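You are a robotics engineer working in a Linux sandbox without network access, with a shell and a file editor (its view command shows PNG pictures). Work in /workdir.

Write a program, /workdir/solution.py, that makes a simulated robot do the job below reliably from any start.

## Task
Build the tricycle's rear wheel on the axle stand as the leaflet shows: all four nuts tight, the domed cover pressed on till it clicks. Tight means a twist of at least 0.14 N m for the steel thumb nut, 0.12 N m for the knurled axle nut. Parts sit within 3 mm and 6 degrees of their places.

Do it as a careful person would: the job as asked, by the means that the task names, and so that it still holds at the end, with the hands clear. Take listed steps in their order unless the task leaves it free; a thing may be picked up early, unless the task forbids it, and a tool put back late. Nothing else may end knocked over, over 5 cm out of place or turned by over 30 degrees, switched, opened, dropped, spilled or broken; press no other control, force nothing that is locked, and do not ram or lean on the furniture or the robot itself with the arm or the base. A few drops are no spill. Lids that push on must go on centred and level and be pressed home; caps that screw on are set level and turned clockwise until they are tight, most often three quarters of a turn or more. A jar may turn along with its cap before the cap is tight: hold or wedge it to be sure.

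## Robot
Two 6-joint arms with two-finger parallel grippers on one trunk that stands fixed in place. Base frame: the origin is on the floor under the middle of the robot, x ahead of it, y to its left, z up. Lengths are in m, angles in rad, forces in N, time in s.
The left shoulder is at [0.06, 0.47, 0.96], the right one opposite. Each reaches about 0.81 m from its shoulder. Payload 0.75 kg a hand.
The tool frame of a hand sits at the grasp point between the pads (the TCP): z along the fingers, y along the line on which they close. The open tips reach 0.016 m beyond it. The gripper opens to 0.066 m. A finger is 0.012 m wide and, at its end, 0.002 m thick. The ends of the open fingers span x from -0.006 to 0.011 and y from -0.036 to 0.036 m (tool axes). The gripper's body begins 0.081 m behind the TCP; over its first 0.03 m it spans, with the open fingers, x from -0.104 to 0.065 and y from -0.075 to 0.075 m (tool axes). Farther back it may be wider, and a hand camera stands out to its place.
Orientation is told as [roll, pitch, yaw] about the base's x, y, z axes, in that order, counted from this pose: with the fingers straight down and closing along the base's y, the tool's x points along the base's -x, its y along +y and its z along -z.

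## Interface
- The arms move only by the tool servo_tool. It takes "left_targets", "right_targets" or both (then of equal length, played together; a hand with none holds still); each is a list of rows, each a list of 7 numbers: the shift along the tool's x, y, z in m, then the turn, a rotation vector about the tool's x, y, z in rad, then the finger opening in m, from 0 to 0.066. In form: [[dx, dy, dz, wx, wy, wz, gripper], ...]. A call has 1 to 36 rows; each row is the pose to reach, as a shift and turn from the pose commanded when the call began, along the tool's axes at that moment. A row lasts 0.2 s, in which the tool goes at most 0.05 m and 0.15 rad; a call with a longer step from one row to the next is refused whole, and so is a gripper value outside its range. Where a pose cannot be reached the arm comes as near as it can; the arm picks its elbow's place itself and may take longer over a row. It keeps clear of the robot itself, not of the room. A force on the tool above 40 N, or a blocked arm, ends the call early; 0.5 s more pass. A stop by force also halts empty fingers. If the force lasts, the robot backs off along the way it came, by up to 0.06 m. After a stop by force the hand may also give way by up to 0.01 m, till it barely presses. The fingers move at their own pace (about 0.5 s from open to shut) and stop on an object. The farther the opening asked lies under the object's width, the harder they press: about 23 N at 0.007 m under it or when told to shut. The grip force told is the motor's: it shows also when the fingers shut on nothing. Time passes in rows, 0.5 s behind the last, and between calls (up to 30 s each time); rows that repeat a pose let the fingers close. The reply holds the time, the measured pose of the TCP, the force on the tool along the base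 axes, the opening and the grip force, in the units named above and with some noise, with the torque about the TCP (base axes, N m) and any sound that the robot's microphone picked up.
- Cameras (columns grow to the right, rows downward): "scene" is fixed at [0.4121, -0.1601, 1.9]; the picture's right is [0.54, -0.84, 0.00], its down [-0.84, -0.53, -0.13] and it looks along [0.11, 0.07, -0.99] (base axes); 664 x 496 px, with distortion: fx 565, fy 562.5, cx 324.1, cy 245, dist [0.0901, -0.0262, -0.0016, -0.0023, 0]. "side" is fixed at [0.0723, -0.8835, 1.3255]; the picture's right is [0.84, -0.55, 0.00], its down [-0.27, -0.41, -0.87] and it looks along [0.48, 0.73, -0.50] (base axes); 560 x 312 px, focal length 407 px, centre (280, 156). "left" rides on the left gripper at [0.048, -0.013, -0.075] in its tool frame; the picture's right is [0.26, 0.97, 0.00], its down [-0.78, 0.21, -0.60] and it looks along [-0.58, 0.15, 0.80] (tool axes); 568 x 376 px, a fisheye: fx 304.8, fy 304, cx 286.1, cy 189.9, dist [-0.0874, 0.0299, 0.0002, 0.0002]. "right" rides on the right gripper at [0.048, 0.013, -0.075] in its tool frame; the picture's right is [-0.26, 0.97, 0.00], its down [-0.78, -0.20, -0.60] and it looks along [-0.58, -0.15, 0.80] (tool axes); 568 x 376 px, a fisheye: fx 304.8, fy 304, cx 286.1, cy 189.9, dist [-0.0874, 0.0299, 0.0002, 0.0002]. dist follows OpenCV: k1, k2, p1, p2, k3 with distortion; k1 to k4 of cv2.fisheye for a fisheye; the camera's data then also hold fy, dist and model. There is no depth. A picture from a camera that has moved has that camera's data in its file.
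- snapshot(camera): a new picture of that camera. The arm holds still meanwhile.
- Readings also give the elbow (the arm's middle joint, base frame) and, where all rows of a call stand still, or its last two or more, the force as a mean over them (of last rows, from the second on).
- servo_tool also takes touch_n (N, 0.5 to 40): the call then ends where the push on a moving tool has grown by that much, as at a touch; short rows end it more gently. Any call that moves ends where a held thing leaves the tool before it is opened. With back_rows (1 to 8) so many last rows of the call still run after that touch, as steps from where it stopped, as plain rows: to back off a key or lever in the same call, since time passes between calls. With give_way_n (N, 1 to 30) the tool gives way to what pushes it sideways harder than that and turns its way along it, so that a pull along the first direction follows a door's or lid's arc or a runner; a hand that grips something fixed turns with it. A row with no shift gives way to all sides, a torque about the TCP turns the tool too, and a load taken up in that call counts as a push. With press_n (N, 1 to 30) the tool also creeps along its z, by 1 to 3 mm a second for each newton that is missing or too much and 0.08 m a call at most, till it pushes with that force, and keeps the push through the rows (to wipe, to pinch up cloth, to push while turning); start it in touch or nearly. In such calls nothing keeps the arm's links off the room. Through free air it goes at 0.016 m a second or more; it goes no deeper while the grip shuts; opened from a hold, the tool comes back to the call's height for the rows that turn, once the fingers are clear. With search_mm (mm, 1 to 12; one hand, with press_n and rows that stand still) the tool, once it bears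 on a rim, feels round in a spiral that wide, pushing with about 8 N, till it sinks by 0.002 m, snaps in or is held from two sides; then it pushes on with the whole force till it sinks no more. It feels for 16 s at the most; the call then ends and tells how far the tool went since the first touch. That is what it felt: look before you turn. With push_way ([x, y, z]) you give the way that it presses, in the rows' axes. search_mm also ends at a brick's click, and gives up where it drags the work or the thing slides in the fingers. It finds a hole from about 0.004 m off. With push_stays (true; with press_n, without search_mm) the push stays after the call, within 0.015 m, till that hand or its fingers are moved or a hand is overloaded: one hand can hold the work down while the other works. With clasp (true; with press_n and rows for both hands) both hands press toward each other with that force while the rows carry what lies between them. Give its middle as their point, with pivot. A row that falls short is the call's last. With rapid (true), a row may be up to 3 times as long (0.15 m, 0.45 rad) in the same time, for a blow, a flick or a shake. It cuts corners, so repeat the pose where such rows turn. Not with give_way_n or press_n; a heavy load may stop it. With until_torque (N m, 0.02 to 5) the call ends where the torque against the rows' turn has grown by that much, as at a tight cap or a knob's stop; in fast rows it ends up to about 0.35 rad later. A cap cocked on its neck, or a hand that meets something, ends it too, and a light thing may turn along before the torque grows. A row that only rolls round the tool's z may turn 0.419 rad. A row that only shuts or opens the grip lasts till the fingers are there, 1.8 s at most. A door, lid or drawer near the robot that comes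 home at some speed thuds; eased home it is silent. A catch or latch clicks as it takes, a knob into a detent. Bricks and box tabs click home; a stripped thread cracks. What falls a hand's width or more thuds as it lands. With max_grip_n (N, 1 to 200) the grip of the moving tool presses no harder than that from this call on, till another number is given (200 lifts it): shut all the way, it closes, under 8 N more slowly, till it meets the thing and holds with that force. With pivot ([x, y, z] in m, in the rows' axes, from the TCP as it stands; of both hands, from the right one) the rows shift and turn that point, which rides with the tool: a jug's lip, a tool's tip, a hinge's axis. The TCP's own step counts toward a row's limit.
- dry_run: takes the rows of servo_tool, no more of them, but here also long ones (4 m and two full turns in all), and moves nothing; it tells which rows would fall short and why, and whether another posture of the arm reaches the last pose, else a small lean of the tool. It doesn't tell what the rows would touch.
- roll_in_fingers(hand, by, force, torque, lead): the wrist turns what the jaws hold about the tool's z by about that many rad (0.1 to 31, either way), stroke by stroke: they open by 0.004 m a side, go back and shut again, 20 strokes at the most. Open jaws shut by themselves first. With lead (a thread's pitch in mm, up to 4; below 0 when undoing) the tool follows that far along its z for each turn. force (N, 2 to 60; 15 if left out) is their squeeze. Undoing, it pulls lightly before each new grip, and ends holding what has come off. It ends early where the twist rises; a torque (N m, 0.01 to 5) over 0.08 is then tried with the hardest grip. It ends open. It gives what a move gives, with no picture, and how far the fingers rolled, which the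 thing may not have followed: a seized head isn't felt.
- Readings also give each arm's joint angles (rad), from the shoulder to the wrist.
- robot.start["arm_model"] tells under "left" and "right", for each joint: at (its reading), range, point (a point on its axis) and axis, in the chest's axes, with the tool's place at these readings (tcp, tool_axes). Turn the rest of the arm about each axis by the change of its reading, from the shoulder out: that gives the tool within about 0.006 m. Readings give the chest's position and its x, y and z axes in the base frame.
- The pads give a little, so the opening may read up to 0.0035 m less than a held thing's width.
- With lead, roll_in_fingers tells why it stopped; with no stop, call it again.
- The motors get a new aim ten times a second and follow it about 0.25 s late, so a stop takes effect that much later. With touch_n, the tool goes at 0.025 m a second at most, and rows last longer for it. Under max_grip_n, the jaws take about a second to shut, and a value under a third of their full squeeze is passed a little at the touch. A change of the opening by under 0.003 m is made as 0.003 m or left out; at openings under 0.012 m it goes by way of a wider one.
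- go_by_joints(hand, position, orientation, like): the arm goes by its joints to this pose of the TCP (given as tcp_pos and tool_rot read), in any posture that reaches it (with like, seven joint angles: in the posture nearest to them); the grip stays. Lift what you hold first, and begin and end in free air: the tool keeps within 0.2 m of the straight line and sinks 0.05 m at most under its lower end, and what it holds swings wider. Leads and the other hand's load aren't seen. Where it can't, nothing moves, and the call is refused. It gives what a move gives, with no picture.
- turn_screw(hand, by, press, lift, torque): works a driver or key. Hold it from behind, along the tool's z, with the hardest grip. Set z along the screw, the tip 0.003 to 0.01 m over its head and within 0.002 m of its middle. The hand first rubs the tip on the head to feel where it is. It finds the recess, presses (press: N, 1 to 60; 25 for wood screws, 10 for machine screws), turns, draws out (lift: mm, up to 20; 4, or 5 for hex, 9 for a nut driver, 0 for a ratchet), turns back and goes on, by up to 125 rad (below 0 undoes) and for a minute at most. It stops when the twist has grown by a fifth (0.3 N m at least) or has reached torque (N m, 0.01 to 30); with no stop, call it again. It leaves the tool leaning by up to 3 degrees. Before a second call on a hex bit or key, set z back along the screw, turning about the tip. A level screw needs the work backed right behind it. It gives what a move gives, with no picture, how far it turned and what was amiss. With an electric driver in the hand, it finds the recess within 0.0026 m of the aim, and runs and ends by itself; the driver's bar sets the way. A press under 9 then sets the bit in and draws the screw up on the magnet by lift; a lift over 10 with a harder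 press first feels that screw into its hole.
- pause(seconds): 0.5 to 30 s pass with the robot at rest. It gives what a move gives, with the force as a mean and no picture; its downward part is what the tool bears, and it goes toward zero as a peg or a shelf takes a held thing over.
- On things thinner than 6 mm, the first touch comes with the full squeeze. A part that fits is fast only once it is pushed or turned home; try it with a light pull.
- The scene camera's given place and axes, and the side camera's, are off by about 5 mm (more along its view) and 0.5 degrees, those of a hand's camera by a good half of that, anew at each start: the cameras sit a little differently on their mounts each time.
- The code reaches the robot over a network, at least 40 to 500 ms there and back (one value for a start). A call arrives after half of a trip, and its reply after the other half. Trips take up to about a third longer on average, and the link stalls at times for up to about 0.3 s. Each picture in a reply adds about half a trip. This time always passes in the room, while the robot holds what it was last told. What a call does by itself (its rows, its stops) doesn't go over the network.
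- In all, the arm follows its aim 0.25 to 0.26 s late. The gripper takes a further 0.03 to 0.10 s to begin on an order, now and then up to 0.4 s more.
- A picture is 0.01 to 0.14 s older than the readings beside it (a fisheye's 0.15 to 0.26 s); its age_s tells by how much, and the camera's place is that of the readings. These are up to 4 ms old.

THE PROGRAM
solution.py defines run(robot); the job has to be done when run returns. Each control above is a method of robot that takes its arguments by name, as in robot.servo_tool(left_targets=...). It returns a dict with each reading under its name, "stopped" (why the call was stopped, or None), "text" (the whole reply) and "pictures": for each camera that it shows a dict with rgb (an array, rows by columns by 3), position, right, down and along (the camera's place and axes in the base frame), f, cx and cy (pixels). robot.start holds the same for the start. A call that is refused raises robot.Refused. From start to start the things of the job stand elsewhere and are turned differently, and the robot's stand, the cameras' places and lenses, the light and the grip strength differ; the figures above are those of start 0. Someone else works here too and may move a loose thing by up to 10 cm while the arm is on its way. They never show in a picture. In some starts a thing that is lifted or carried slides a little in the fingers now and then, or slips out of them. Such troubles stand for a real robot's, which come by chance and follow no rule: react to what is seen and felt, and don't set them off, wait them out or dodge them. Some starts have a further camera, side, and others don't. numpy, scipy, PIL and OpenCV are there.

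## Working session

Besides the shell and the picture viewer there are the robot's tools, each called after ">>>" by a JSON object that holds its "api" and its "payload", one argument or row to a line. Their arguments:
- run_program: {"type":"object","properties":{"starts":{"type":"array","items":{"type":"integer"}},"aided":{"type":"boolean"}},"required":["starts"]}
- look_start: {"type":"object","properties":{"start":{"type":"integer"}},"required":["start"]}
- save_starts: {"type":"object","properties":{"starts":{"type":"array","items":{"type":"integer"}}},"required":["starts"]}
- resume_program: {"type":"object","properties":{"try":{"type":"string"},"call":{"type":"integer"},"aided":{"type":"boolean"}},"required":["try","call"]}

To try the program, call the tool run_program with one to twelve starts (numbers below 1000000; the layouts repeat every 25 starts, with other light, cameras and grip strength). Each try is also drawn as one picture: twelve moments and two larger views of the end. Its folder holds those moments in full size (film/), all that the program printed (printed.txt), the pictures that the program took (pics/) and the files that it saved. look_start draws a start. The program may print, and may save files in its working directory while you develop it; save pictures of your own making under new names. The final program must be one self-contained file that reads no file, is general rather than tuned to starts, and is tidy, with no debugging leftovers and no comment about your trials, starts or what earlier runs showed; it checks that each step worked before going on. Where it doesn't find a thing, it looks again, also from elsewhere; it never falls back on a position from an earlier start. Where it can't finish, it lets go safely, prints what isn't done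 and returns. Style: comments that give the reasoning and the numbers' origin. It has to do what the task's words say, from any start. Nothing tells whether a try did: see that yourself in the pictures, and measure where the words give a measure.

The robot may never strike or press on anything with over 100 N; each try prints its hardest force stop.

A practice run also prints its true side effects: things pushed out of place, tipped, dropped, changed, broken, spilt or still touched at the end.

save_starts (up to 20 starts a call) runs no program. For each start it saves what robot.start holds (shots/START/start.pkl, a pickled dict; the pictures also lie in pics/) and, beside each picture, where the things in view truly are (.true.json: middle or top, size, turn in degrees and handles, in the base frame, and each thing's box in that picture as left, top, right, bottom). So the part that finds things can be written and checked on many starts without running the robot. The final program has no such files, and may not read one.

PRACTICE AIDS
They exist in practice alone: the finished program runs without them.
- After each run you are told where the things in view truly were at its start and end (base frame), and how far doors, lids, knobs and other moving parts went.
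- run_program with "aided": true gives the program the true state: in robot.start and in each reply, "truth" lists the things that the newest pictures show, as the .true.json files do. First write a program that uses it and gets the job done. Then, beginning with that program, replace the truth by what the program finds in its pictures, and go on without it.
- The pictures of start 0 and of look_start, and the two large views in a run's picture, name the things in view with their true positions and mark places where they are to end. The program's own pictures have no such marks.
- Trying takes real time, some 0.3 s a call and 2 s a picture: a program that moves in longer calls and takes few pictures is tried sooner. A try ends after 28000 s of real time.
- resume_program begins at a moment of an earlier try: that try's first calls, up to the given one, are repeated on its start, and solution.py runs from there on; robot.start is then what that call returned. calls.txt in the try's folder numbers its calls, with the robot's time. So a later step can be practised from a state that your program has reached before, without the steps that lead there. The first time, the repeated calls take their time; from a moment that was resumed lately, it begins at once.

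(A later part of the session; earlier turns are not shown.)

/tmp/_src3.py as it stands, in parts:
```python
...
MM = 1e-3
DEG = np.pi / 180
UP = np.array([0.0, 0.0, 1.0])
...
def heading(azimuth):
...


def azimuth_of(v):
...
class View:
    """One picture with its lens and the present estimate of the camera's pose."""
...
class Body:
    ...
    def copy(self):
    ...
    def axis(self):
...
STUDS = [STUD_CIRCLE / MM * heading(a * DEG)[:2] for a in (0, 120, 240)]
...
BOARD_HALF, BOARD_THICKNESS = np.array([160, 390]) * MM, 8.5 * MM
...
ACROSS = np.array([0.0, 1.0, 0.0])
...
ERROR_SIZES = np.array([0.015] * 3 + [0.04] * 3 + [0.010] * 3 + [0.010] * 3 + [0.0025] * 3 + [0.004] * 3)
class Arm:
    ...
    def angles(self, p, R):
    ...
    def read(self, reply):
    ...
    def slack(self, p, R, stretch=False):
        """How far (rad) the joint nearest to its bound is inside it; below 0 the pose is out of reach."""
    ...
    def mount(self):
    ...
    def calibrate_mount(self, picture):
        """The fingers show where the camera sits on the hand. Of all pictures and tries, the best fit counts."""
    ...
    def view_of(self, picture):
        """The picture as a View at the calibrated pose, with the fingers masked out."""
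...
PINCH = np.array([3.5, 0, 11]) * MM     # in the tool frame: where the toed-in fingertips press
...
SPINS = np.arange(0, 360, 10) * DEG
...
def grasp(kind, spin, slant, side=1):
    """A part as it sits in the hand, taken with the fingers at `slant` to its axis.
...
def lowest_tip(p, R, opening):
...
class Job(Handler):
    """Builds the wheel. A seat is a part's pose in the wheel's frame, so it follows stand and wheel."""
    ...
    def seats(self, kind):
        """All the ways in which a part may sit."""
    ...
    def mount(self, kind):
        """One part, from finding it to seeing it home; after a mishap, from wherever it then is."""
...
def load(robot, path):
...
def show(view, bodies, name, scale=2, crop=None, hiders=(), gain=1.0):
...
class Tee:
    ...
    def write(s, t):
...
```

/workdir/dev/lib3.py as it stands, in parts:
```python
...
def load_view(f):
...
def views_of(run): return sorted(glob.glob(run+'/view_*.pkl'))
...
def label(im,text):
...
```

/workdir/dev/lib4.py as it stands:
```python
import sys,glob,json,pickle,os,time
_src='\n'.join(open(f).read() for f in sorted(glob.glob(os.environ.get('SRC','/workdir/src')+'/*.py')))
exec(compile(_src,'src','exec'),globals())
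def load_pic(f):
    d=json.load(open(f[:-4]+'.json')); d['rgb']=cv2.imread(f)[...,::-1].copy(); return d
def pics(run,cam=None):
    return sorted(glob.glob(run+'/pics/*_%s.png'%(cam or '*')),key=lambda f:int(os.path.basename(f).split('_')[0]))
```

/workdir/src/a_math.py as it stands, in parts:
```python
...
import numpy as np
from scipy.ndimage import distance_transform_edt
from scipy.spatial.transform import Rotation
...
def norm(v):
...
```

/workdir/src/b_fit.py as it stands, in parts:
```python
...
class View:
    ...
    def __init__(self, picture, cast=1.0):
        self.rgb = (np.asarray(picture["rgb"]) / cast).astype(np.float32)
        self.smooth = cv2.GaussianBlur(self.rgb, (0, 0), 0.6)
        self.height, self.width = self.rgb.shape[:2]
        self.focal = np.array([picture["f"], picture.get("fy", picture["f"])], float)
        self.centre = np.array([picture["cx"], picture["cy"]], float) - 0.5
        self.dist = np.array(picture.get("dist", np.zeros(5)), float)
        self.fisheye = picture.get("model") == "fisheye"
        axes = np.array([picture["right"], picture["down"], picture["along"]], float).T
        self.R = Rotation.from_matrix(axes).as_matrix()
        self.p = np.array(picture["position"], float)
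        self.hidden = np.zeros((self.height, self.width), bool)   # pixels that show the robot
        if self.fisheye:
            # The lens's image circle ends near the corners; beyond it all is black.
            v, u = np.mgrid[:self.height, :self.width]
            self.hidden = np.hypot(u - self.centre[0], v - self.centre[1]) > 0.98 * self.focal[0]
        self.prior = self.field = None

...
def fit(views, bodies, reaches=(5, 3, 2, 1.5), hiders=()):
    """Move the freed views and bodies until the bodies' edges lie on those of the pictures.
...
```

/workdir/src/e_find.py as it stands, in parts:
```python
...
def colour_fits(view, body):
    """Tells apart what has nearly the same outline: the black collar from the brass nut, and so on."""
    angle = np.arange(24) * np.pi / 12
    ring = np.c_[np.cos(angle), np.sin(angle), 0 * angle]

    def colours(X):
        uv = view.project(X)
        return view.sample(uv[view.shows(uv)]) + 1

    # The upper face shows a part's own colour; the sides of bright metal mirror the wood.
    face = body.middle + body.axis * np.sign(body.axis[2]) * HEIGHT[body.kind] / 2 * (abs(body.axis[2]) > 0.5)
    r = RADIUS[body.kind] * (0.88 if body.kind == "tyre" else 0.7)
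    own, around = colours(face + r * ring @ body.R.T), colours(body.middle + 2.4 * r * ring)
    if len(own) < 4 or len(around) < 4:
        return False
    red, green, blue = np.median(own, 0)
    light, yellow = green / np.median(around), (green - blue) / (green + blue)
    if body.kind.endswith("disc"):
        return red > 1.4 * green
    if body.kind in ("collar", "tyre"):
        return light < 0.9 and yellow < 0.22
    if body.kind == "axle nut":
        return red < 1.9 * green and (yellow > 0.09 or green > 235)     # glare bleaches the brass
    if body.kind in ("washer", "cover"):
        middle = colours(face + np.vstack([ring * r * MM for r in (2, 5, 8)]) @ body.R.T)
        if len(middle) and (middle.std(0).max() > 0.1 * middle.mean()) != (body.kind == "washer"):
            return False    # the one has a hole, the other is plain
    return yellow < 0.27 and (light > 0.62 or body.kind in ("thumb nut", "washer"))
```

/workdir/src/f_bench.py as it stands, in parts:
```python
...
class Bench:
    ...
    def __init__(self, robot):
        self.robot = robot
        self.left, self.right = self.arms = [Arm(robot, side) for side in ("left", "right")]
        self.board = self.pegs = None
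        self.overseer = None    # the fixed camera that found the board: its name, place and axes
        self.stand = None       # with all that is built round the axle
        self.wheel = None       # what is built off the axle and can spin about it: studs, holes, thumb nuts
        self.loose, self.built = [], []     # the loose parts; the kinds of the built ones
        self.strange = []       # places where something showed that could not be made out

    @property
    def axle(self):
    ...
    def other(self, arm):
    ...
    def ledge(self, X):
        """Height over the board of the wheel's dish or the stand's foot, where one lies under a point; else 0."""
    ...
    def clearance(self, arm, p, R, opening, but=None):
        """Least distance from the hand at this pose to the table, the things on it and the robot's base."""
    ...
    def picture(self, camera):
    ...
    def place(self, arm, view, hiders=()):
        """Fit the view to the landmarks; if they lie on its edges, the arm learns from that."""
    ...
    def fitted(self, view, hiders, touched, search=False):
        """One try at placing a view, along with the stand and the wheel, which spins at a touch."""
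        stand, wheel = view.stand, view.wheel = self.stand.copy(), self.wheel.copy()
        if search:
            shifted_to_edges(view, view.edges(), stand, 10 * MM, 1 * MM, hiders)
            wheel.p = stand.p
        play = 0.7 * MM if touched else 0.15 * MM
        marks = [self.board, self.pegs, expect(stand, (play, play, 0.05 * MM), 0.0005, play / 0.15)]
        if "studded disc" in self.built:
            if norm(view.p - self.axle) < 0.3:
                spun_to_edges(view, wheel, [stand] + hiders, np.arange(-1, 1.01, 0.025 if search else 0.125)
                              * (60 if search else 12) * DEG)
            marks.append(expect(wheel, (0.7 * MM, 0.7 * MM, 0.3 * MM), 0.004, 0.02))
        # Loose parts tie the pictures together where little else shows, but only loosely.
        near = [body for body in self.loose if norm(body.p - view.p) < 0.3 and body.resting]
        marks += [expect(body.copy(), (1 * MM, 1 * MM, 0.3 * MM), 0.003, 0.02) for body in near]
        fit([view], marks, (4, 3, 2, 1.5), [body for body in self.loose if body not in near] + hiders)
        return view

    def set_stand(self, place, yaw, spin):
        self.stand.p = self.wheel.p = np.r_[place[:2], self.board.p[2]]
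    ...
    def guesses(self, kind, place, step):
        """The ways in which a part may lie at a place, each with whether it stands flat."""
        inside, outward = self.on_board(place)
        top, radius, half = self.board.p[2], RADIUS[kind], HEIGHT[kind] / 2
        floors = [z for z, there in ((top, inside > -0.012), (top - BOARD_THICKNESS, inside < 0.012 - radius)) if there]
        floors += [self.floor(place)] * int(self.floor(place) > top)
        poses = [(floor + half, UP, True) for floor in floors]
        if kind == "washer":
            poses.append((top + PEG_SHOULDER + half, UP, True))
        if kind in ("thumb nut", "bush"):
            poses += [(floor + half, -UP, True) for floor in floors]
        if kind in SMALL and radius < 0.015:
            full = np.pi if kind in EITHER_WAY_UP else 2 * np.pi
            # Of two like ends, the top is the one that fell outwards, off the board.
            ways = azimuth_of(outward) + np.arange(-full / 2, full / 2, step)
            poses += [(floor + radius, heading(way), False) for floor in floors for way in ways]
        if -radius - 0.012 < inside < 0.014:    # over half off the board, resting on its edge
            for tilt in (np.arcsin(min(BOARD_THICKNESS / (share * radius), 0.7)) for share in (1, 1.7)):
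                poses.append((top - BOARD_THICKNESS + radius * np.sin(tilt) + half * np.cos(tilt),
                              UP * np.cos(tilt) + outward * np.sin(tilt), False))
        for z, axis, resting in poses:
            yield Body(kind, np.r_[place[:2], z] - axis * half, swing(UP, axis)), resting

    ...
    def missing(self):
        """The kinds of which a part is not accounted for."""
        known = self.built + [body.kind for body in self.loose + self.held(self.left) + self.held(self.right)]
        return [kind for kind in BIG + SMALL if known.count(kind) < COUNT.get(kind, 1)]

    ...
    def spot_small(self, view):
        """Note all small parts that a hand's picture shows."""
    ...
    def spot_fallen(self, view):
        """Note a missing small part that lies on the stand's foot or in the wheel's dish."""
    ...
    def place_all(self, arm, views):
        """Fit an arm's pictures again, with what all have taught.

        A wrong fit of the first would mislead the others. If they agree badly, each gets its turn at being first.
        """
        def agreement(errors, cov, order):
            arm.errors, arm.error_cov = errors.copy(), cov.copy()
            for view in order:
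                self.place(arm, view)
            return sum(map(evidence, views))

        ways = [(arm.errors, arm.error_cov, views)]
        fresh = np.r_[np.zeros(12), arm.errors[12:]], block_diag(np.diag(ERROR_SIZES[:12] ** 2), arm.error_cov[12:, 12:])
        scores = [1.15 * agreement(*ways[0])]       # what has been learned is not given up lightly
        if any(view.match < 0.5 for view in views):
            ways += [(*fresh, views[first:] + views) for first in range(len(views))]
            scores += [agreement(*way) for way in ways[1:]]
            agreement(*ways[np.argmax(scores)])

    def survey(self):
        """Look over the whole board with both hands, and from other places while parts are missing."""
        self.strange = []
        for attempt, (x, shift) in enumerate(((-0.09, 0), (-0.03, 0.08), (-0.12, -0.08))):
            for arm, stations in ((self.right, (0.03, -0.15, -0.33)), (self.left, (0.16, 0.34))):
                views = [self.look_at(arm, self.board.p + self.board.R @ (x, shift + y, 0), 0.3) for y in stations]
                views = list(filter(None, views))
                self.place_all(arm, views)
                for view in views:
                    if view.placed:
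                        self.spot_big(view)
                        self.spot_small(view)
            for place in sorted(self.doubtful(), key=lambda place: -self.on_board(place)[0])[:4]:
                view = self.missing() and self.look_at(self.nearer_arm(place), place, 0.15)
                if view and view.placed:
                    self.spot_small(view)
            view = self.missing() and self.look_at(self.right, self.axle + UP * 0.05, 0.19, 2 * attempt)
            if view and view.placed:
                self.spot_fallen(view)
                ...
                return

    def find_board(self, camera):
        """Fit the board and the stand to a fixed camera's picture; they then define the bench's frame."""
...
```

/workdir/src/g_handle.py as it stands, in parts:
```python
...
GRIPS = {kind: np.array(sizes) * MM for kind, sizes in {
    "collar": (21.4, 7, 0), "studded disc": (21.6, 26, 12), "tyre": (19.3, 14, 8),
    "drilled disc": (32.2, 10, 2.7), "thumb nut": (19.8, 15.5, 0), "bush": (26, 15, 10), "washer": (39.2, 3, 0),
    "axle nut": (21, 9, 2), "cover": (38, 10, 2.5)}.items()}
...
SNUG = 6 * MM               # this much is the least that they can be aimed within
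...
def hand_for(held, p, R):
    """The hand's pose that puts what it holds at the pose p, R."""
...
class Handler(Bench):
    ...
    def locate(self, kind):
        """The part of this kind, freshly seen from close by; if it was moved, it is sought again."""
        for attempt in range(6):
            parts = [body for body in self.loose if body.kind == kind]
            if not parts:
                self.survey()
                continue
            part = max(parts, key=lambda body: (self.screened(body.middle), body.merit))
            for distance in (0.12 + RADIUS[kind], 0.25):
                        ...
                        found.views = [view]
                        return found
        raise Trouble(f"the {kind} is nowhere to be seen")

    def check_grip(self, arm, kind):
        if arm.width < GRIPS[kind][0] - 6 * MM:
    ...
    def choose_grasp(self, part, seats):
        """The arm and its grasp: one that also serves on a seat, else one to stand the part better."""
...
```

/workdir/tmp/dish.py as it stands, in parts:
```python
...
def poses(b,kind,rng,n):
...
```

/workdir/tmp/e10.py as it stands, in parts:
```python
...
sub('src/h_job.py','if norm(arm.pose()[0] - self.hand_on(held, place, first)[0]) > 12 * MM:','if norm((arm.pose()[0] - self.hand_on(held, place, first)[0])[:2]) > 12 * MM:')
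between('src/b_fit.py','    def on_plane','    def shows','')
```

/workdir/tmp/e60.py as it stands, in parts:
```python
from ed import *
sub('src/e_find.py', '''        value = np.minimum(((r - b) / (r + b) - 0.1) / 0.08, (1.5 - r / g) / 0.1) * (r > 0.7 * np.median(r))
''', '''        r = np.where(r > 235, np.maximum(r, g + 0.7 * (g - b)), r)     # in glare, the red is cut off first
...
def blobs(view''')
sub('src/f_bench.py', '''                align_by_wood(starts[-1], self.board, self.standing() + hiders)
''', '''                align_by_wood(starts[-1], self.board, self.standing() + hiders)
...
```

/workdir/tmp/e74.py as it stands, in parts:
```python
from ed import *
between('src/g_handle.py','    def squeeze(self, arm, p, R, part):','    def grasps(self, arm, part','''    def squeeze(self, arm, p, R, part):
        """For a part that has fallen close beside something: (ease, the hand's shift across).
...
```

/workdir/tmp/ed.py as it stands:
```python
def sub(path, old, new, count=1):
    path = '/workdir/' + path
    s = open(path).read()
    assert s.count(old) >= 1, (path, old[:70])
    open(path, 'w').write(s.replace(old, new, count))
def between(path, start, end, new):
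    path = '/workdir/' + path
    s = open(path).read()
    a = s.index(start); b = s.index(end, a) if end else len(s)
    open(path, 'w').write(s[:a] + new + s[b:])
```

```bash
cd /workdir; sed -i 's/^from scipy.ndimage import distance_transform_edt/from scipy.linalg import block_diag\nfrom scipy.ndimage import distance_transform_edt/' src/a_math.py
cat > tmp/first.py <<'E'
exec(open('/workdir/dev/lib4.py').read())
np.set_printoptions(precision=2, suppress=True, linewidth=200)
cv2.setNumThreads(1)
base = pickle.load(open('runs/044_start214/start.pkl', 'rb'))
class Rob:
    start = base
    def snapshot(s, camera): return {'pictures': {camera: s.pic}}
NOM = {}
for a in Job(Rob()).arms: a.view_of(base['pictures'][a.side]); NOM[a.side] = a.mount()
def setq(arm, pic):
    v = View(pic); o, ax = NOM[arm.side]; R = v.R @ ax.T; arm.q = arm.angles(v.p - R @ o, R)
runs = sorted(glob.glob('runs/04[1-4]_*'))[int(sys.argv[1])::2]
tot = np.zeros((2, 3), int); t0 = time.time()
for run in runs:
    r = Rob(); b = Job(r)
    r.pic = load_pic(pics(run, 'scene')[1])
    if not b.find_board('scene'): print(run, 'no board'); continue
    for arm, n in ((b.right, 3), (b.left, 2)):
        P = [load_pic(f) for f in pics(run, arm.side)[:n + 1]]
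        setq(arm, P[0]); arm.calibrate_mount(P[0]); views = []
        for p in P[1:]:
            r.pic = p; setq(arm, p); v = arm.snapshot()
            if not views: e0, c0 = arm.errors.copy(), arm.error_cov.copy()
            b.place(arm, v); views.append(v)
        if hasattr(b, 'place_all'): b.place_all(arm, views)
        else:
            for v in views: b.place(arm, v)
        chi = ((arm.errors / ERROR_SIZES)[:12] ** 2).sum()
        if min(v.match for v in views) < 0.5 or chi > 15: print(run, arm.side, 'all', np.array([v.match for v in views]), 'chi %.0f' % chi)
        for i, p in enumerate(P[1:]):
            for k, gain in enumerate((1, 1.5)):
                q = dict(p, rgb=np.clip(p['rgb'] * float(gain), 0, 255).astype(np.uint8))
                arm.errors, arm.error_cov = e0.copy(), c0.copy(); setq(arm, q); v = arm.view_of(q); b.place(arm, v)
                d = norm(v.p - views[i].p) * 1e3; res = 1 if not v.placed else 2 if d > 15 else 0
                tot[k, res] += 1
                if res: print('  ', run, arm.side, i, gain, 'unplaced' if res == 1 else 'WRONG %.0f m %.2f/%.2f' % (d, v.match, v.all_round), flush=True)
print('ok/unplaced/wrong', tot.tolist(), '%.0f s' % (time.time() - t0))
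E
export OMP_NUM_THREADS=1 OPENBLAS_NUM_THREADS=1; (timeout 280 python3 tmp/first.py 0 > tmp/first0.txt 2>&1 &  timeout 280 python3 tmp/first.py 1 > tmp/first1.txt 2>&1; wait); cat tmp/first0.txt tmp/first1.txt | cut -c1-150 | head -90
```

```text
   runs/041_start106 right 2 1.5 unplaced
   runs/041_start106 left 1 1.5 WRONG 16 m 0.69/0.61
   runs/041_start110 left 1 1 WRONG 18 m 0.75/0.73
   runs/041_start110 left 1 1.5 WRONG 18 m 0.76/0.74
   runs/041_start120 right 1 1.5 unplaced
   runs/041_start120 right 2 1 unplaced
   runs/041_start120 right 2 1.5 unplaced
   runs/041_start120 left 1 1 WRONG 18 m 0.74/0.71
   runs/041_start120 left 1 1.5 WRONG 17 m 0.77/0.75
   runs/042_start127 left 0 1.5 unplaced
   runs/042_start127 left 1 1.5 unplaced
   runs/042_start136 left 1 1.5 unplaced
   runs/042_start140 right 0 1.5 unplaced
   runs/042_start146 right 2 1 WRONG 22 m 0.58/0.06
   runs/042_start146 right 2 1.5 unplaced
   runs/042_start146 left 1 1.5 WRONG 15 m 0.77/0.74
   runs/043_start201 right 1 1.5 WRONG 19 m 0.60/0.53
   runs/043_start201 right 2 1.5 unplaced
   runs/043_start205 right 1 1.5 unplaced
   runs/043_start205 left 1 1.5 unplaced
   runs/043_start208 right 0 1.5 WRONG 143 m 0.70/0.23
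   runs/043_start208 right 1 1.5 unplaced
   runs/043_start208 right 2 1.5 unplaced
   runs/043_start208 left 0 1.5 unplaced
   runs/043_start208 left 1 1.5 unplaced
   runs/043_start214 right 2 1.5 unplaced
   runs/043_start223 right 2 1.5 unplaced
   runs/044_start201 right 1 1.5 WRONG 17 m 0.58/0.52
   runs/044_start201 right 2 1.5 unplaced
   runs/044_start214 right 2 1.5 unplaced
ok/unplaced/wrong [[101, 1, 3], [79, 19, 7]] 156 s
   runs/041_start101 right 1 1.5 WRONG 26 m 0.34/0.21
   runs/041_start101 right 2 1 WRONG 15 m 0.77/0.70
   runs/041_start101 right 2 1.5 unplaced
   runs/041_start101 left 1 1.5 WRONG 15 m 0.46/0.18
   runs/041_start109 right 2 1.5 unplaced
   runs/041_start113 right 2 1 WRONG 25 m 0.67/0.30
   runs/041_start113 right 2 1.5 WRONG 26 m 0.65/0.29
runs/041_start113 left all [0.62 0.77] chi 16
   runs/041_start117 right 2 1.5 unplaced
   runs/041_start117 left 0 1.5 WRONG 96 m 0.35/0.14
   runs/041_start124 right 2 1.5 unplaced
   runs/042_start128 right 1 1 WRONG 17 m 0.61/0.50
   runs/042_start128 right 2 1.5 unplaced
   runs/042_start128 left 1 1 WRONG 17 m 0.85/0.79
   runs/042_start133 right 1 1.5 unplaced
   runs/042_start133 right 2 1.5 unplaced
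   runs/042_start137 right 1 1.5 WRONG 16 m 0.45/0.34
   runs/042_start137 right 2 1.5 unplaced
   runs/042_start137 left 0 1.5 unplaced
   runs/042_start137 left 1 1.5 unplaced
   runs/042_start141 right 2 1.5 unplaced
   runs/042_start144 right 1 1.5 unplaced
   runs/042_start144 right 2 1.5 unplaced
   runs/042_start144 left 1 1.5 WRONG 63 m 0.36/0.16
   runs/042_start147 right 1 1.5 WRONG 18 m 0.43/0.35
   runs/042_start147 right 2 1.5 unplaced
   runs/043_start206 right 2 1.5 unplaced
   runs/043_start215 right 0 1.5 WRONG 100 m 0.36/0.11
   runs/043_start215 right 1 1.5 unplaced
   runs/043_start222 right 2 1 WRONG 22 m 0.56/0.08
   runs/043_start222 left 1 1.5 WRONG 21 m 0.38/0.19
   runs/043_start224 right 2 1.5 WRONG 19 m 0.39/0.36
   runs/044_start208 right 0 1.5 WRONG 141 m 0.70/0.25
   runs/044_start208 right 1 1.5 unplaced
   runs/044_start208 right 2 1.5 unplaced
   runs/044_start208 left 0 1.5 unplaced
   runs/044_start215 right 0 1.5 unplaced
   runs/044_start215 right 1 1.5 unplaced
   runs/044_start215 left 1 1 WRONG 17 m 0.81/0.79
   runs/044_start222 right 2 1 WRONG 22 m 0.55/0.07
   runs/044_start222 right 2 1.5 unplaced
   runs/044_start222 left 0 1.5 unplaced
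ok/unplaced/wrong [[98, 0, 7], [71, 23, 11]] 162 s
```

```bash
cd /workdir; cat > tmp/e61.py <<'E'
from ed import *
sub('src/b_fit.py', '''        self.p = np.array(picture["position"], float)
''', '''        self.p = self.given = np.array(picture["position"], float)
''')
sub('src/f_bench.py', '''        fit([view], marks, (4, 3, 2, 1.5), [body for body in self.loose if body not in near] + hiders)
''', '''        fit([view], marks, (4, 3, 2, 1.5), [body for body in self.loose if body not in near] + hiders)
        # One long edge of the board fits many poses, but readings and fixed camera together err by 3 cm at most.
        view.match *= norm(view.p - view.given) < 0.05
''')
sub('src/f_bench.py', '''        fresh = np.r_[np.zeros(12), arm.errors[12:]], block_diag(np.diag(ERROR_SIZES[:12] ** 2), arm.error_cov[12:, 12:])
''', '''        fresh = (np.r_[np.zeros(12), arm.errors[12:]],      # only the camera's mount is kept
                 block_diag(np.diag(ERROR_SIZES[:12] ** 2), arm.error_cov[12:, 12:]))
''')
E
cd tmp; python3 e61.py; cd ..; grep -n "\.p +=\|\.p -=\|\.p\[.*\] [+-]\?= " src/*.py
python3 - <<'E'
s = open('/workdir/tmp/first.py').read()
a = s.index("        for i, p in enumerate(P[1:]):")
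s = s[:a] + '''        far.append(max(norm(v.p - v.given) for v in views) * 1e3)
        for k, gains in enumerate(((1.5, 1, 1), (1.25, 1.25, 1.25))):
            arm.errors, arm.error_cov, vs = e0.copy(), c0.copy(), []
            for p, gain in zip(P[1:], gains):
                q = dict(p, rgb=np.clip(p['rgb'] * float(gain), 0, 255).astype(np.uint8))
                setq(arm, q); v = arm.view_of(q); b.place(arm, v); vs.append(v)
            b.place_all(arm, vs)
            d = max(norm(v.p - w.p) for v, w in zip(vs, views)) * 1e3; res = 2 if d > 12 else 1 if not all(v.placed for v in vs) else 0
            tot[k, res] += 1
            if res: print('  ', run, arm.side, gains, '%.0f' % d, np.array([v.match for v in vs]), flush=True)
print('ok/unplaced/wrong', tot.tolist(), '%.0f s' % (time.time() - t0), np.sort(far)[-6:])
'''
s = s.replace("t0 = time.time()", "t0 = time.time(); far = []")
open('/workdir/tmp/first2.py', 'w').write(s)
E
export OMP_NUM_THREADS=1 OPENBLAS_NUM_THREADS=1; (timeout 400 python3 tmp/first2.py 0 > tmp/first0.txt 2>&1 &  timeout 400 python3 tmp/first2.py 1 > tmp/first1.txt 2>&1; wait); cat tmp/first0.txt tmp/first1.txt | cut -c1-150 | head -70
```

```text
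   runs/043_start208 right (1.25, 1.25, 1.25) 9 [0 0 0]
ok/unplaced/wrong [[42, 0, 0], [41, 1, 0]] 176 s [15.56 15.56 16.7  17.11 17.86 19.1 ]
runs/041_start113 left all [0.62 0.78] chi 16
   runs/041_start117 left (1.5, 1, 1) 14 [0.53 0.85]
   runs/042_start128 left (1.5, 1, 1) 14 [0.47 0.85]
   runs/044_start208 right (1.25, 1.25, 1.25) 13 [0 0 0]
   runs/044_start222 left (1.5, 1, 1) 12 [0.   0.81]
ok/unplaced/wrong [[39, 0, 3], [41, 0, 1]] 201 s [19.02 19.07 19.32 20.97 22.69 24.45]
```

```bash
cd /workdir; for s in 208 201; do echo == $s; grep -v "hold m\|closed" runs/044_start$s/out.txt | tail -22 | cut -c1-170; ls runs/044_start$s/view_* | tail -30 | xargs -n1 basename | tr '\n' ' '; done
```

```text
== 208
 [537] view not placed
 [578] stand shifted [1.4 2.  0. ] match 0.47/0.45
 [580] stand shifted [-2.  -2.8  0. ] match 0.53/0.46
 [588] survey: missing ['washer']
 [609] view not placed
 [629] survey: missing []
Traceback (most recent call last):
  File "solution.py", line 2298, in run
    go(robot)
    ~~^^^^^^^
  File "solution.py", line 2445, in go
    seat = get(b, kind)
  File "solution.py", line 2419, in get
    try: return b.take(kind, b.seats(kind) or [Body(kind, UP * SITS[kind], turn(UP * s)) for s in SPINS])
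                ~~~~~~^^^^^^^^^^^^^^^^^^^^^^^^^^^^^^^^^^^^^^^^^^^^^^^^^^^^^^^^^^^^^^^^^^^^^^^^^^^^^^^^^^^
  File "solution.py", line 1735, in take
    part = self.locate(kind)
  File "solution.py", line 1534, in locate
    raise Trouble(f"the {kind} is nowhere to be seen")
<run_path>.Trouble: the washer is nowhere to be seen
! crashed <run_path>.Trouble: the washer is nowhere to be seen
!end: calls 629 t=1277 cpu=247
view_558.pkl view_561.pkl view_564.pkl view_566.pkl view_568.pkl view_570.pkl view_573.pkl view_575.pkl view_578.pkl view_580.pkl view_583.pkl view_585.pkl view_588.pkl view_590.pkl view_592.pkl view_594.pkl view_597.pkl view_599.pkl view_601.pkl view_604.pkl view_607.pkl view_609.pkl view_612.pkl view_614.pkl view_616.pkl view_618.pkl view_621.pkl view_623.pkl view_626.pkl view_629.pkl == 201
 [283] find_stand moved [0. 0. 0.]
 [298] survey: missing []
 [300] view not placed
 [314] survey: missing []
 [316] view not placed
 [341] survey: missing []
Traceback (most recent call last):
  File "solution.py", line 2298, in run
    go(robot)
    ~~^^^^^^^
  File "solution.py", line 2445, in go
    seat = get(b, kind)
  File "solution.py", line 2419, in get
    try: return b.take(kind, b.seats(kind) or [Body(kind, UP * SITS[kind], turn(UP * s)) for s in SPINS])
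                ~~~~~~^^^^^^^^^^^^^^^^^^^^^^^^^^^^^^^^^^^^^^^^^^^^^^^^^^^^^^^^^^^^^^^^^^^^^^^^^^^^^^^^^^^
  File "solution.py", line 1735, in take
    part = self.locate(kind)
  File "solution.py", line 1534, in locate
    raise Trouble(f"the {kind} is nowhere to be seen")
<run_path>.Trouble: the bush is nowhere to be seen
! crashed <run_path>.Trouble: the bush is nowhere to be seen
!end: calls 341 t=718 cpu=89
view_258.pkl view_266.pkl view_268.pkl view_273.pkl view_285.pkl view_287.pkl view_289.pkl view_291.pkl view_293.pkl view_296.pkl view_298.pkl view_300.pkl view_302.pkl view_305.pkl view_307.pkl view_309.pkl view_312.pkl view_314.pkl view_316.pkl view_318.pkl view_321.pkl view_323.pkl view_325.pkl view_328.pkl view_330.pkl view_332.pkl view_335.pkl view_337.pkl view_339.pkl view_341.pkl 
```

```bash
cd /workdir; python3 - <<'E'
exec(open('/workdir/dev/lib4.py').read())
R=[]
for run in sorted(glob.glob('runs/0[2-4]*')):
    for side in ('right','left'):
        P=pics(run,side)[1:4]
        if P: R.append((max((cv2.imread(f)[...,2]>250).mean() for f in P), run, side))
R.sort(reverse=True); print([(round(a,2),b[5:],c) for a,b,c in R[:10]])
ims=[cv2.imread(f) for f in pics('runs/043_start208','right')[1:4]]
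top=np.hstack(ims); cv2.imwrite('tmp/p.png', cv2.resize(np.vstack([top,np.clip(top*1.25,0,255).astype(np.uint8)]),None,fx=.75,fy=.75))
E
cat tmp/vw.py
```

```text
[(np.float64(0.34), '044_start214', 'right'), (np.float64(0.34), '043_start214', 'right'), (np.float64(0.32), '044_start208', 'right'), (np.float64(0.32), '043_start208', 'right'), (np.float64(0.28), '039_start58', 'right'), (np.float64(0.27), '039_start73', 'right'), (np.float64(0.24), '037_start52', 'right'), (np.float64(0.23), '037_start72', 'right'), (np.float64(0.2), '042_start136', 'left'), (np.float64(0.18), '042_start137', 'left')]
import sys; sys.path.insert(0,'/workdir/dev')
from lib3 import *
run=glob.glob('/workdir/runs/0%s'%sys.argv[1].replace('/','_start'))[0]
ims=[]
for n in sys.argv[2:]:
    raw=n.endswith('r'); n=n.rstrip('r')
    v,b=load_view(run+'/view_%03d.pkl'%int(n))
    ims.append(label(show(v,[] if raw else [b.board]+b.things(),None,1),'%s m%.2f'%(n,v.match)))
    print(n,'stand',(b.axle-b.board.p)@b.board.R*1e3,'placed',v.placed,[(x.kind,np.round((x.p-b.axle)*1e3),round(x.tilt/DEG)) for x in b.loose if norm(x.p-v.p)<0.2])
while len(ims)%2 and len(ims)>1: ims.append(0*ims[0])
cv2.imwrite('/workdir/tmp/p.png',np.vstack([np.hstack(ims[i:i+2]) for i in range(0,len(ims),2)]))
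```

View /workdir/tmp/p.png

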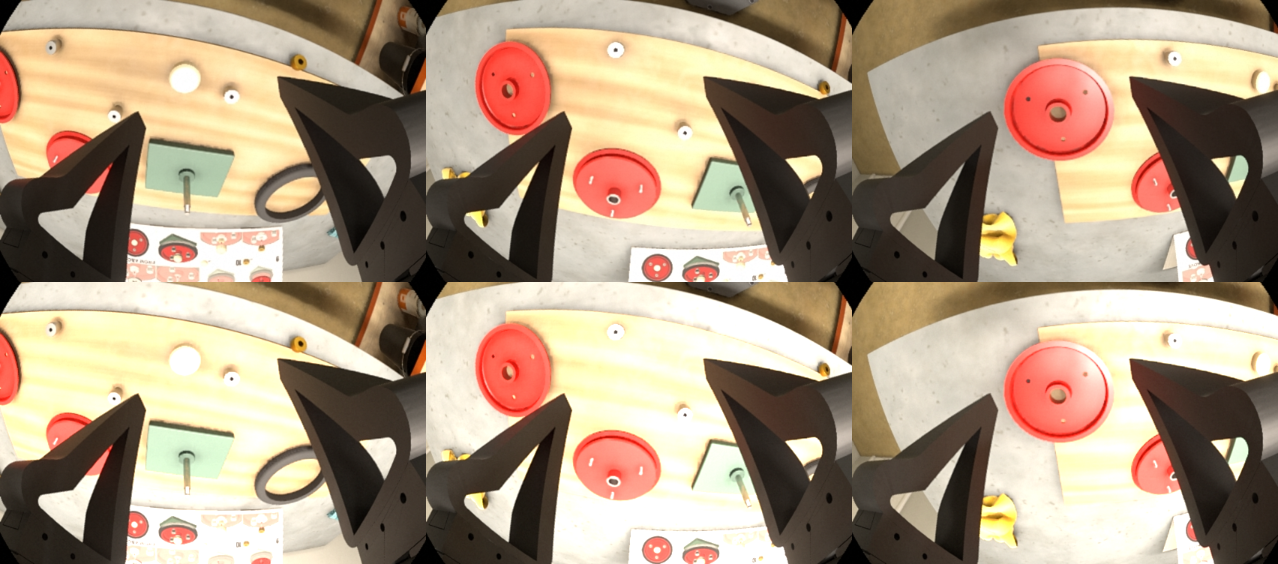

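```bash
cd /workdir; python3 tmp/vw.py 44/201 298 300 314 316 341 285 2>&1 | cut -c1-300
```

```text
298 stand [40.4 -0.1 -0. ] placed True []
300 stand [40.4 -0.  -0. ] placed False [('bush', array([168., 495.,   5.]), 89)]
314 stand [40.4 -0.1 -0. ] placed True []
316 stand [40.4 -0.  -0. ] placed False [('bush', array([168., 495.,   5.]), 89)]
341 stand [40.7 -0.  -0. ] placed True [('cover', array([-130.,  -29.,   -0.]), 0)]
285 stand [40.4  0.2 -0. ] placed True [('cover', array([-130.,  -29.,   -0.]), 0), ('bush', array([-36., -10.,  53.]), 0)]
```

View /workdir/tmp/p.png

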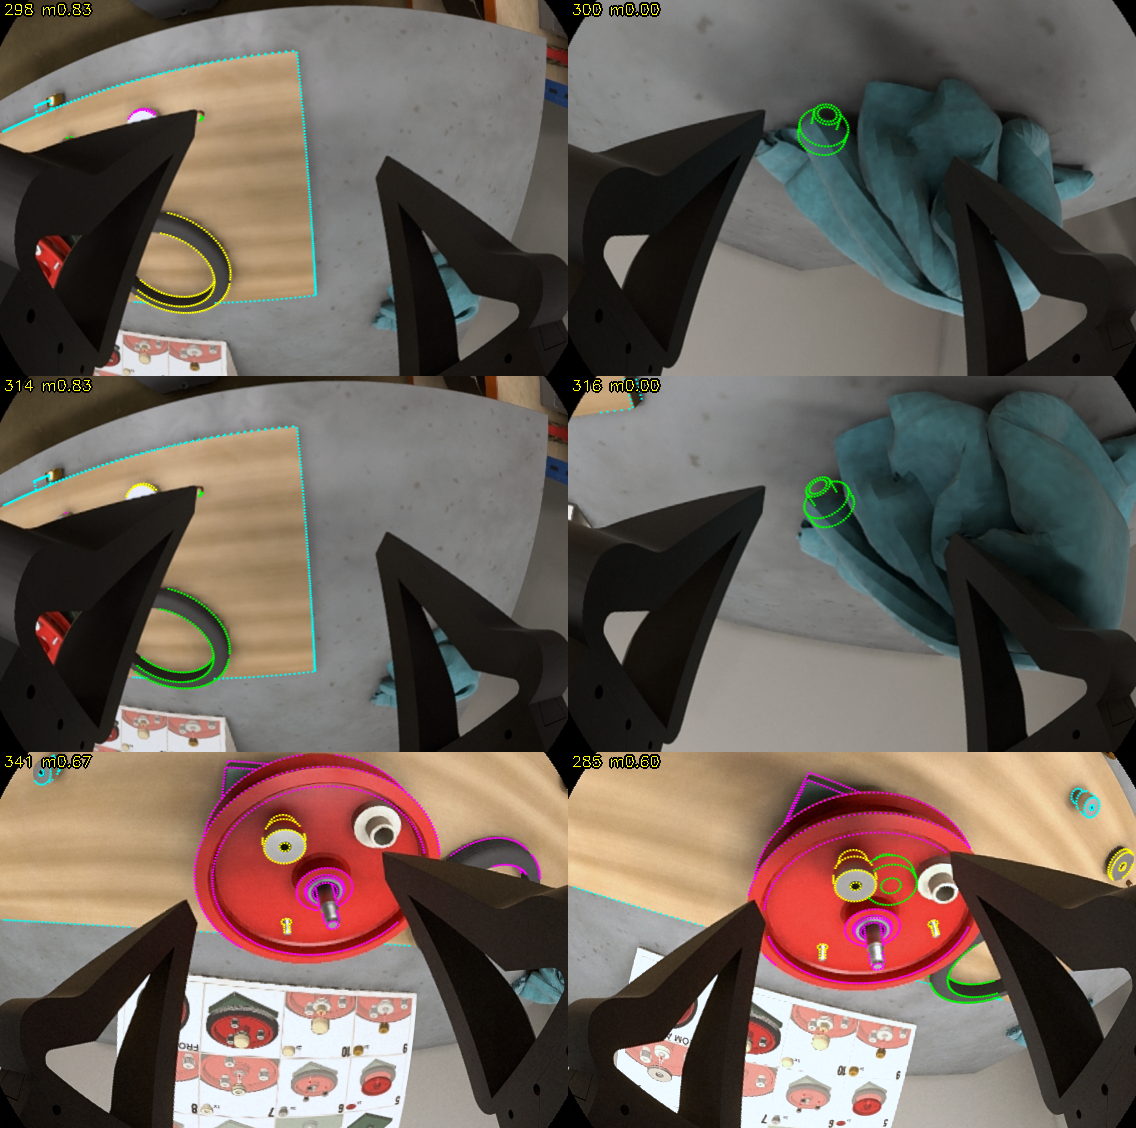

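```bash
cd /workdir; grep -n "dropping\|survey\|got it" runs/044_start208/out.txt | tail -8; python3 tmp/vw.py 44/208 578r 580r 583r 629r 2>&1 | cut -c1-300; ls runs/044_start208/view_* | xargs -n1 basename | sed 's/view_//;s/.pkl//' | tail -75 | tr '\n' ' '
```

```text
87:! dropping the thumb nut 223 real 10 min
95:! got it 246
106:! dropping the washer 286 real 13 min
110: [372] survey: missing ['washer']
112: [444] survey: missing ['washer']
114: [514] survey: missing ['washer']
119: [588] survey: missing ['washer']
121: [629] survey: missing []
578 stand [42.3  1.9  0. ] placed True [('cover', array([-141., -113.,    0.]), 0), ('thumb nut', array([-147.,   27.,    0.]), 0)]
580 stand [40.2 -1.   0. ] placed True [('cover', array([-139., -110.,    0.]), 0), ('thumb nut', array([-145.,   30.,    0.]), 0)]
583 stand [40.3 -1.   0. ] placed True [('bush', array([-103.,  246.,   -0.]), 0)]
629 stand [40.8 -0.4  0. ] placed True [('bush', array([-104.,  246.,   -0.]), 0)]
450 453 455 458 461 463 466 468 470 472 474 477 479 481 483 486 488 490 492 494 496 499 501 504 506 508 511 514 516 518 520 523 525 528 531 534 537 540 542 544 546 549 551 553 555 558 561 564 566 568 570 573 575 578 580 583 585 588 590 592 594 597 599 601 604 607 609 612 614 616 618 621 623 626 629 
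```

View /workdir/tmp/p.png

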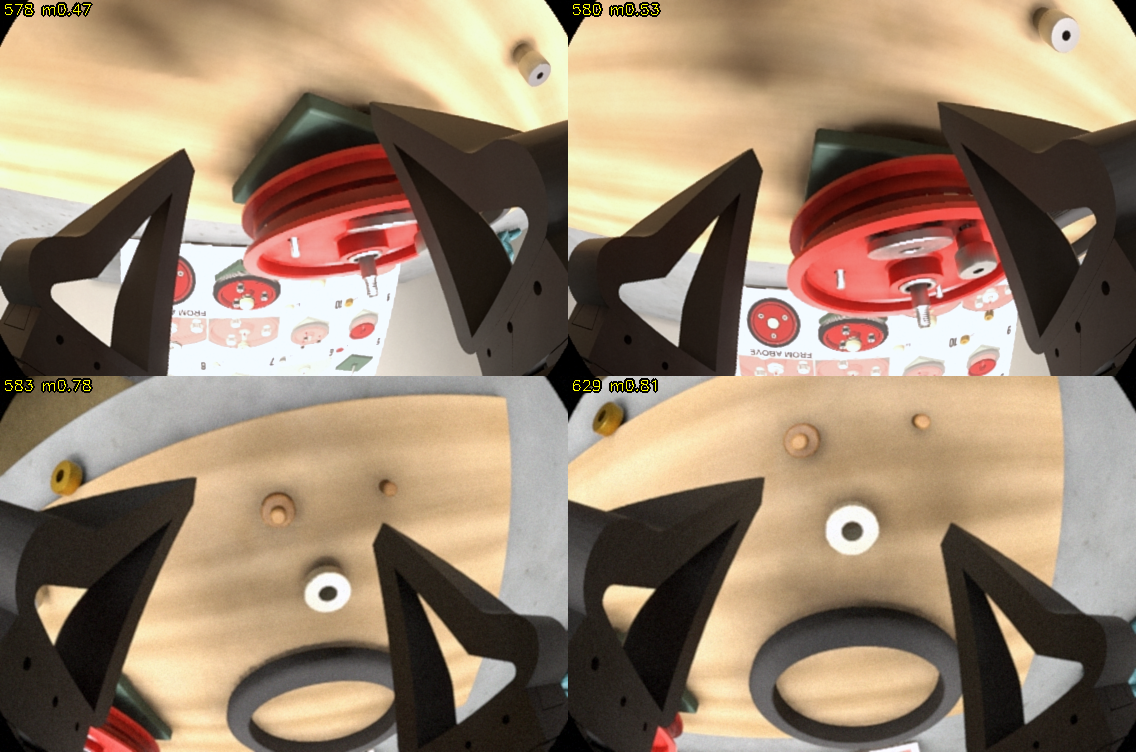

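```bash
cd /workdir; ls runs/044_start208/view_* | xargs -n1 basename | sed 's/view_//;s/.pkl//' | awk '$1>280 && $1<375' | tr '\n' ' '; cat > tmp/wv.py <<'E'
import sys; sys.path.insert(0,'/workdir/dev')
from lib3 import *
ims=[]
for f in views_of('/workdir/runs/044_start208'):
    n=int(f[-7:-4])
    if 286<n<450:
        v,b=load_view(f)
        if norm((v.p-b.axle)[:2])<0.14 and len(ims)<6:
            ims.append(label(show(v,[],None,1),'%s m%.2f'%(n,v.match)))
while len(ims)%2: ims.append(0*ims[0])
cv2.imwrite('/workdir/tmp/p.png',np.vstack([np.hstack(ims[i:i+2]) for i in range(0,len(ims),2)]))
E
python3 tmp/wv.py
```

```text
286 298 300 302 304 306 309 311 313 316 319 321 324 326 328 330 333 335 337 339 342 345 348 350 352 354 357 359 361 364 367 370 372 374 
```

View /workdir/tmp/p.png

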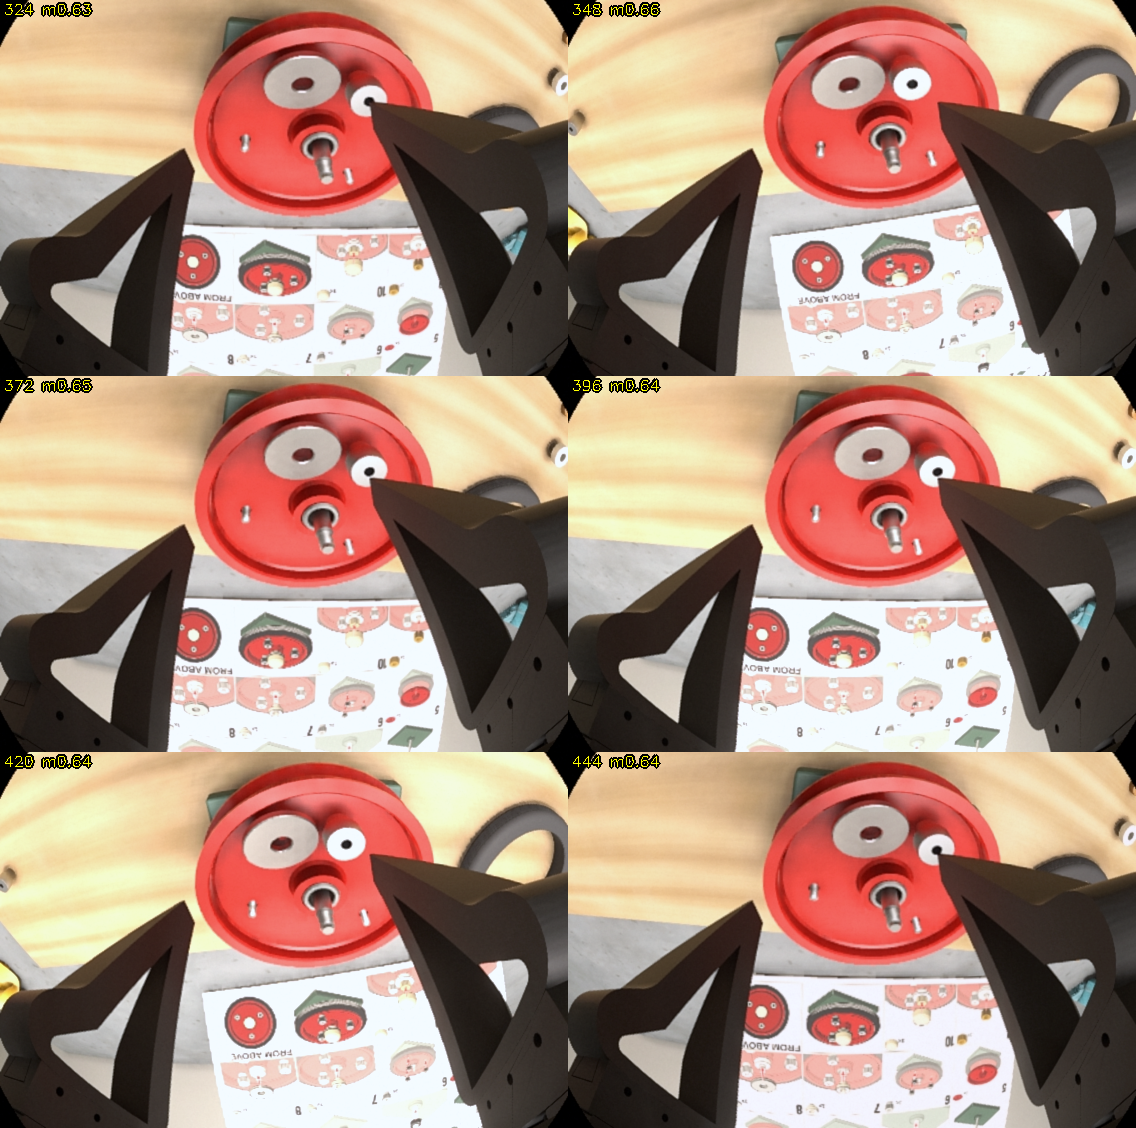

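```bash
cd /workdir; cat > tmp/e62.py <<'E'
from ed import *
sub('src/f_bench.py', '''        if -radius - 0.012 < inside < 0.014:    # over half off the board, resting on its edge
            for tilt in (np.arcsin(min(BOARD_THICKNESS / (share * radius), 0.7)) for share in (1, 1.7)):
                poses.append((top - BOARD_THICKNESS + radius * np.sin(tilt) + half * np.cos(tilt),
                              UP * np.cos(tilt) + outward * np.sin(tilt), False))
''', '''        leans = []
        if -radius - 0.012 < inside < 0.014:    # over half off the board, resting on its edge
            leans = [(top - BOARD_THICKNESS, np.arcsin(min(BOARD_THICKNESS / (share * radius), 0.7)), outward)
                     for share in (1, 1.7)]
        if kind in ("washer", "cover") and self.ledge(place):   # so wide that it may lean on rim, hub or nut
            leans = [(self.floor(place), tilt * DEG, heading(azimuth_of(place - self.axle) + way * DEG))
                     for tilt in (13, 26) for way in range(0, 360, 45)]
        poses += [(floor + radius * np.sin(tilt) + half * np.cos(tilt), UP * np.cos(tilt) + way * np.sin(tilt), False)
                  for floor, tilt, way in leans]
''')
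sub('src/f_bench.py', '''        self.strange = []       # places where something showed that could not be made out
''', '''        self.strange = []       # places where something showed that could not be made out
        self.mirages = []       # parts that a closer look did not bear out
''')
sub('src/f_bench.py', '''        """The kinds of which a part is not accounted for."""
        known = self.built + [body.kind for body in self.loose + self.held(self.left) + self.held(self.right)]
''', '''        """The kinds of which a part is not accounted for. What was a mirage once does not end the search."""
        known = self.built + [body.kind for body in self.loose + self.held(self.left) + self.held(self.right) if all(
            norm(body.middle - other.middle) > 0.03 for other in self.mirages if other.kind == body.kind)]
''')
sub('src/g_handle.py', '''        for attempt in range(6):
            parts = [body for body in self.loose if body.kind == kind]
            if not parts:
                self.survey()
                continue
''', '''        surveys = 0
        for attempt in range(10):
            parts = [body for body in self.loose if body.kind == kind]
            if not parts:
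                surveys += 1
                if surveys > 4:
                    break
                self.survey()
                continue
''')
sub('src/g_handle.py', '''                    self.spot_small(view)
                    if sum(''', '''                    self.spot_small(view)
                    if self.ledge(part.middle):
                        self.spot_fallen(view)
                    if sum(''')
sub('src/g_handle.py', '''                        return found
        raise Trouble''', '''                        return found
            else:
                self.mirages.append(part)
        raise Trouble''')
sub('src/e_find.py', '''    if body.kind.endswith("disc"):
        return red > 1.4 * green
''', '''    if red < 0.7 * green:       # no part is blue or green
        return False
    if body.kind.endswith("disc"):
        return red > 1.4 * green
''')
E
cd tmp; python3 e62.py; cd ..; cat > tmp/wv2.py <<'E'
import sys; sys.path.insert(0,'/workdir/dev')
from lib3 import *
np.set_printoptions(precision=1, suppress=True, linewidth=200)
for run, ns, kind in (('208', (298, 300, 324, 348, 372, 420), 'washer'), ('201', (285, 287, 341), 'bush')):
    for n in ns:
        v,b=load_view('/workdir/runs/044_start%s/view_%03d.pkl' % (run, n)); b.mirages = []
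        b.loose = [x for x in b.loose if x.kind != kind]; t = time.time()
        b.spot_fallen(v)
        for x in b.loose:
            if x.kind == kind:
                print(n, (x.middle - b.axle) / MM, 'tilt %.0f' % (x.tilt / DEG), x.axis, 'm %.2f/%.2f' % (x.match, x.all_round), '%.1f s' % (time.time() - t), end=' ')
                try:
                    arm, held = b.choose_grasp(x, b.seats(kind)); p, R = hand_for(held, x.p, x.R); print(arm.side, 'slant %.0f' % (np.arccos(-held.axis[2]) / DEG), 'clear %.1f' % (b.clearance(arm, p, R, GRIPS[kind][0] + SNUG, x) / MM))
                except Mishap as m: print(m)
                break
        else: print(n, 'none')
E
python3 tmp/wv2.py
```

```text
298 [-39.6 -21.4  63.8] tilt 18 [0.3 0.1 1. ] m 0.63/0.61 2.5 s right slant 35 clear 2.9
300 [-39.5 -20.4  63.8] tilt 15 [0.2 0.1 1. ] m 0.75/0.71 2.5 s right slant 35 clear 2.4
324 [-39.  -20.   63.4] tilt 16 [0.3 0.1 1. ] m 0.69/0.63 2.5 s right slant 45 clear 3.0
348 [-37.3 -19.6  60.4] tilt 16 [0.2 0.1 1. ] m 0.73/0.67 2.6 s right slant 40 clear 2.1
372 [-38.7 -20.1  63.2] tilt 17 [0.3 0.1 1. ] m 0.68/0.64 2.6 s right slant 40 clear 2.7
420 [-37.2 -19.7  60.7] tilt 16 [0.3 0.1 1. ] m 0.78/0.74 2.6 s right slant 40 clear 2.2
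285 [-43.6  18.8  62. ] tilt 180 [ 0.  0. -1.] m 0.71/0.68 4.3 s neither hand can get at the bush
287 [-44.   18.8  62. ] tilt 180 [ 0.  0. -1.] m 0.66/0.62 3.2 s neither hand can get at the bush
341 [-43.8  19.2  62.2] tilt 180 [ 0.  0. -1.] m 0.69/0.67 4.0 s neither hand can get at the bush
```

```bash
cd /workdir; cat > tmp/wv3.py <<'E'
import sys; sys.path.insert(0,'/workdir/dev')
from lib3 import *
np.set_printoptions(precision=1, suppress=True, linewidth=200)
kind='bush'
v,b=load_view('/workdir/runs/044_start201/view_341.pkl'); b.mirages = []
b.loose = [x for x in b.loose if x.kind != kind]; b.spot_fallen(v)
part = [x for x in b.loose if x.kind == kind][0]; print(b.axle, part.p, part.shape.tubes / MM, b.wheel.shape.tubes / MM, (b.wheel.R @ np.c_[np.array(STUDS), np.zeros(3)].T).T)
arm = b.right; opening = 40 * MM; rows = []
for slant, spin in itertools.product(np.arange(-180, 180, 5) * DEG, SPINS):
    held = grasp(kind, spin, slant); p, R = hand_for(held, part.p, part.R)
    if R[2, 2] > -0.53 or abs(R[2, 1]) > 0.3: continue
    floor = max(b.floor(p + R @ (PINCH + ACROSS * s * opening / 2)) for s in (1, -1))
    short = max(floor + 0.5 * MM - lowest_tip(p, R, opening), 0)
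    if arm.slack(p, R, True) > 0.015: rows.append((slant / DEG, spin / DEG, short / MM, b.clearance(arm, p + UP * short, R, 32 * MM, part) / MM, (p + R @ PINCH - b.axle)[2] / MM))
rows = np.array(rows); print(len(rows)); print(rows[np.argsort(rows[:, 2] - rows[:, 3])[:12]])
E
python3 tmp/wv3.py
```

```text
[ 0.6 -0.1  0.8] [ 0.6 -0.1  0.8] [[ 0.   0.   4.9 13.  10.  18. ]
 [ 0.   0.   4.9  6.8  0.  10. ]] [[ 44.1   0.    0.    1.7  48.3  64.1]
 [-22.   38.2   0.    1.7  48.3  64.1]
 [-22.1 -38.2   0.    1.7  48.3  64.1]
 [-22.1 -38.2   2.3   9.9  68.8  75.8]
 [-22.1 -38.2   2.3   9.3  67.   77.8]
 [-22.1 -38.2   2.3   7.   57.8  67. ]] [[ 41.7 -14.4   0. ]
 [ -8.4  43.3   0. ]
 [-33.3 -28.9   0. ]]
220
[[ 165.   300.     3.6    1.7   56.2]
 [-160.   120.     4.     1.7   56.2]
 [ 160.   310.     3.9    1.3   56.2]
 [ 160.   300.     3.9    0.9   56.2]
 [-155.   120.     4.3    1.    56.2]
 [-155.   130.     4.3    0.9   56.2]
 [ 170.   270.     3.3    0.    56.2]
 [ 170.   280.     3.3    0.    56.2]
 [ 170.   230.     3.3    0.    56.2]
 [ 170.   220.     3.3    0.    56.2]
 [-170.    80.     3.4    0.    56.2]
 [-170.    70.     3.4    0.    56.2]]
```

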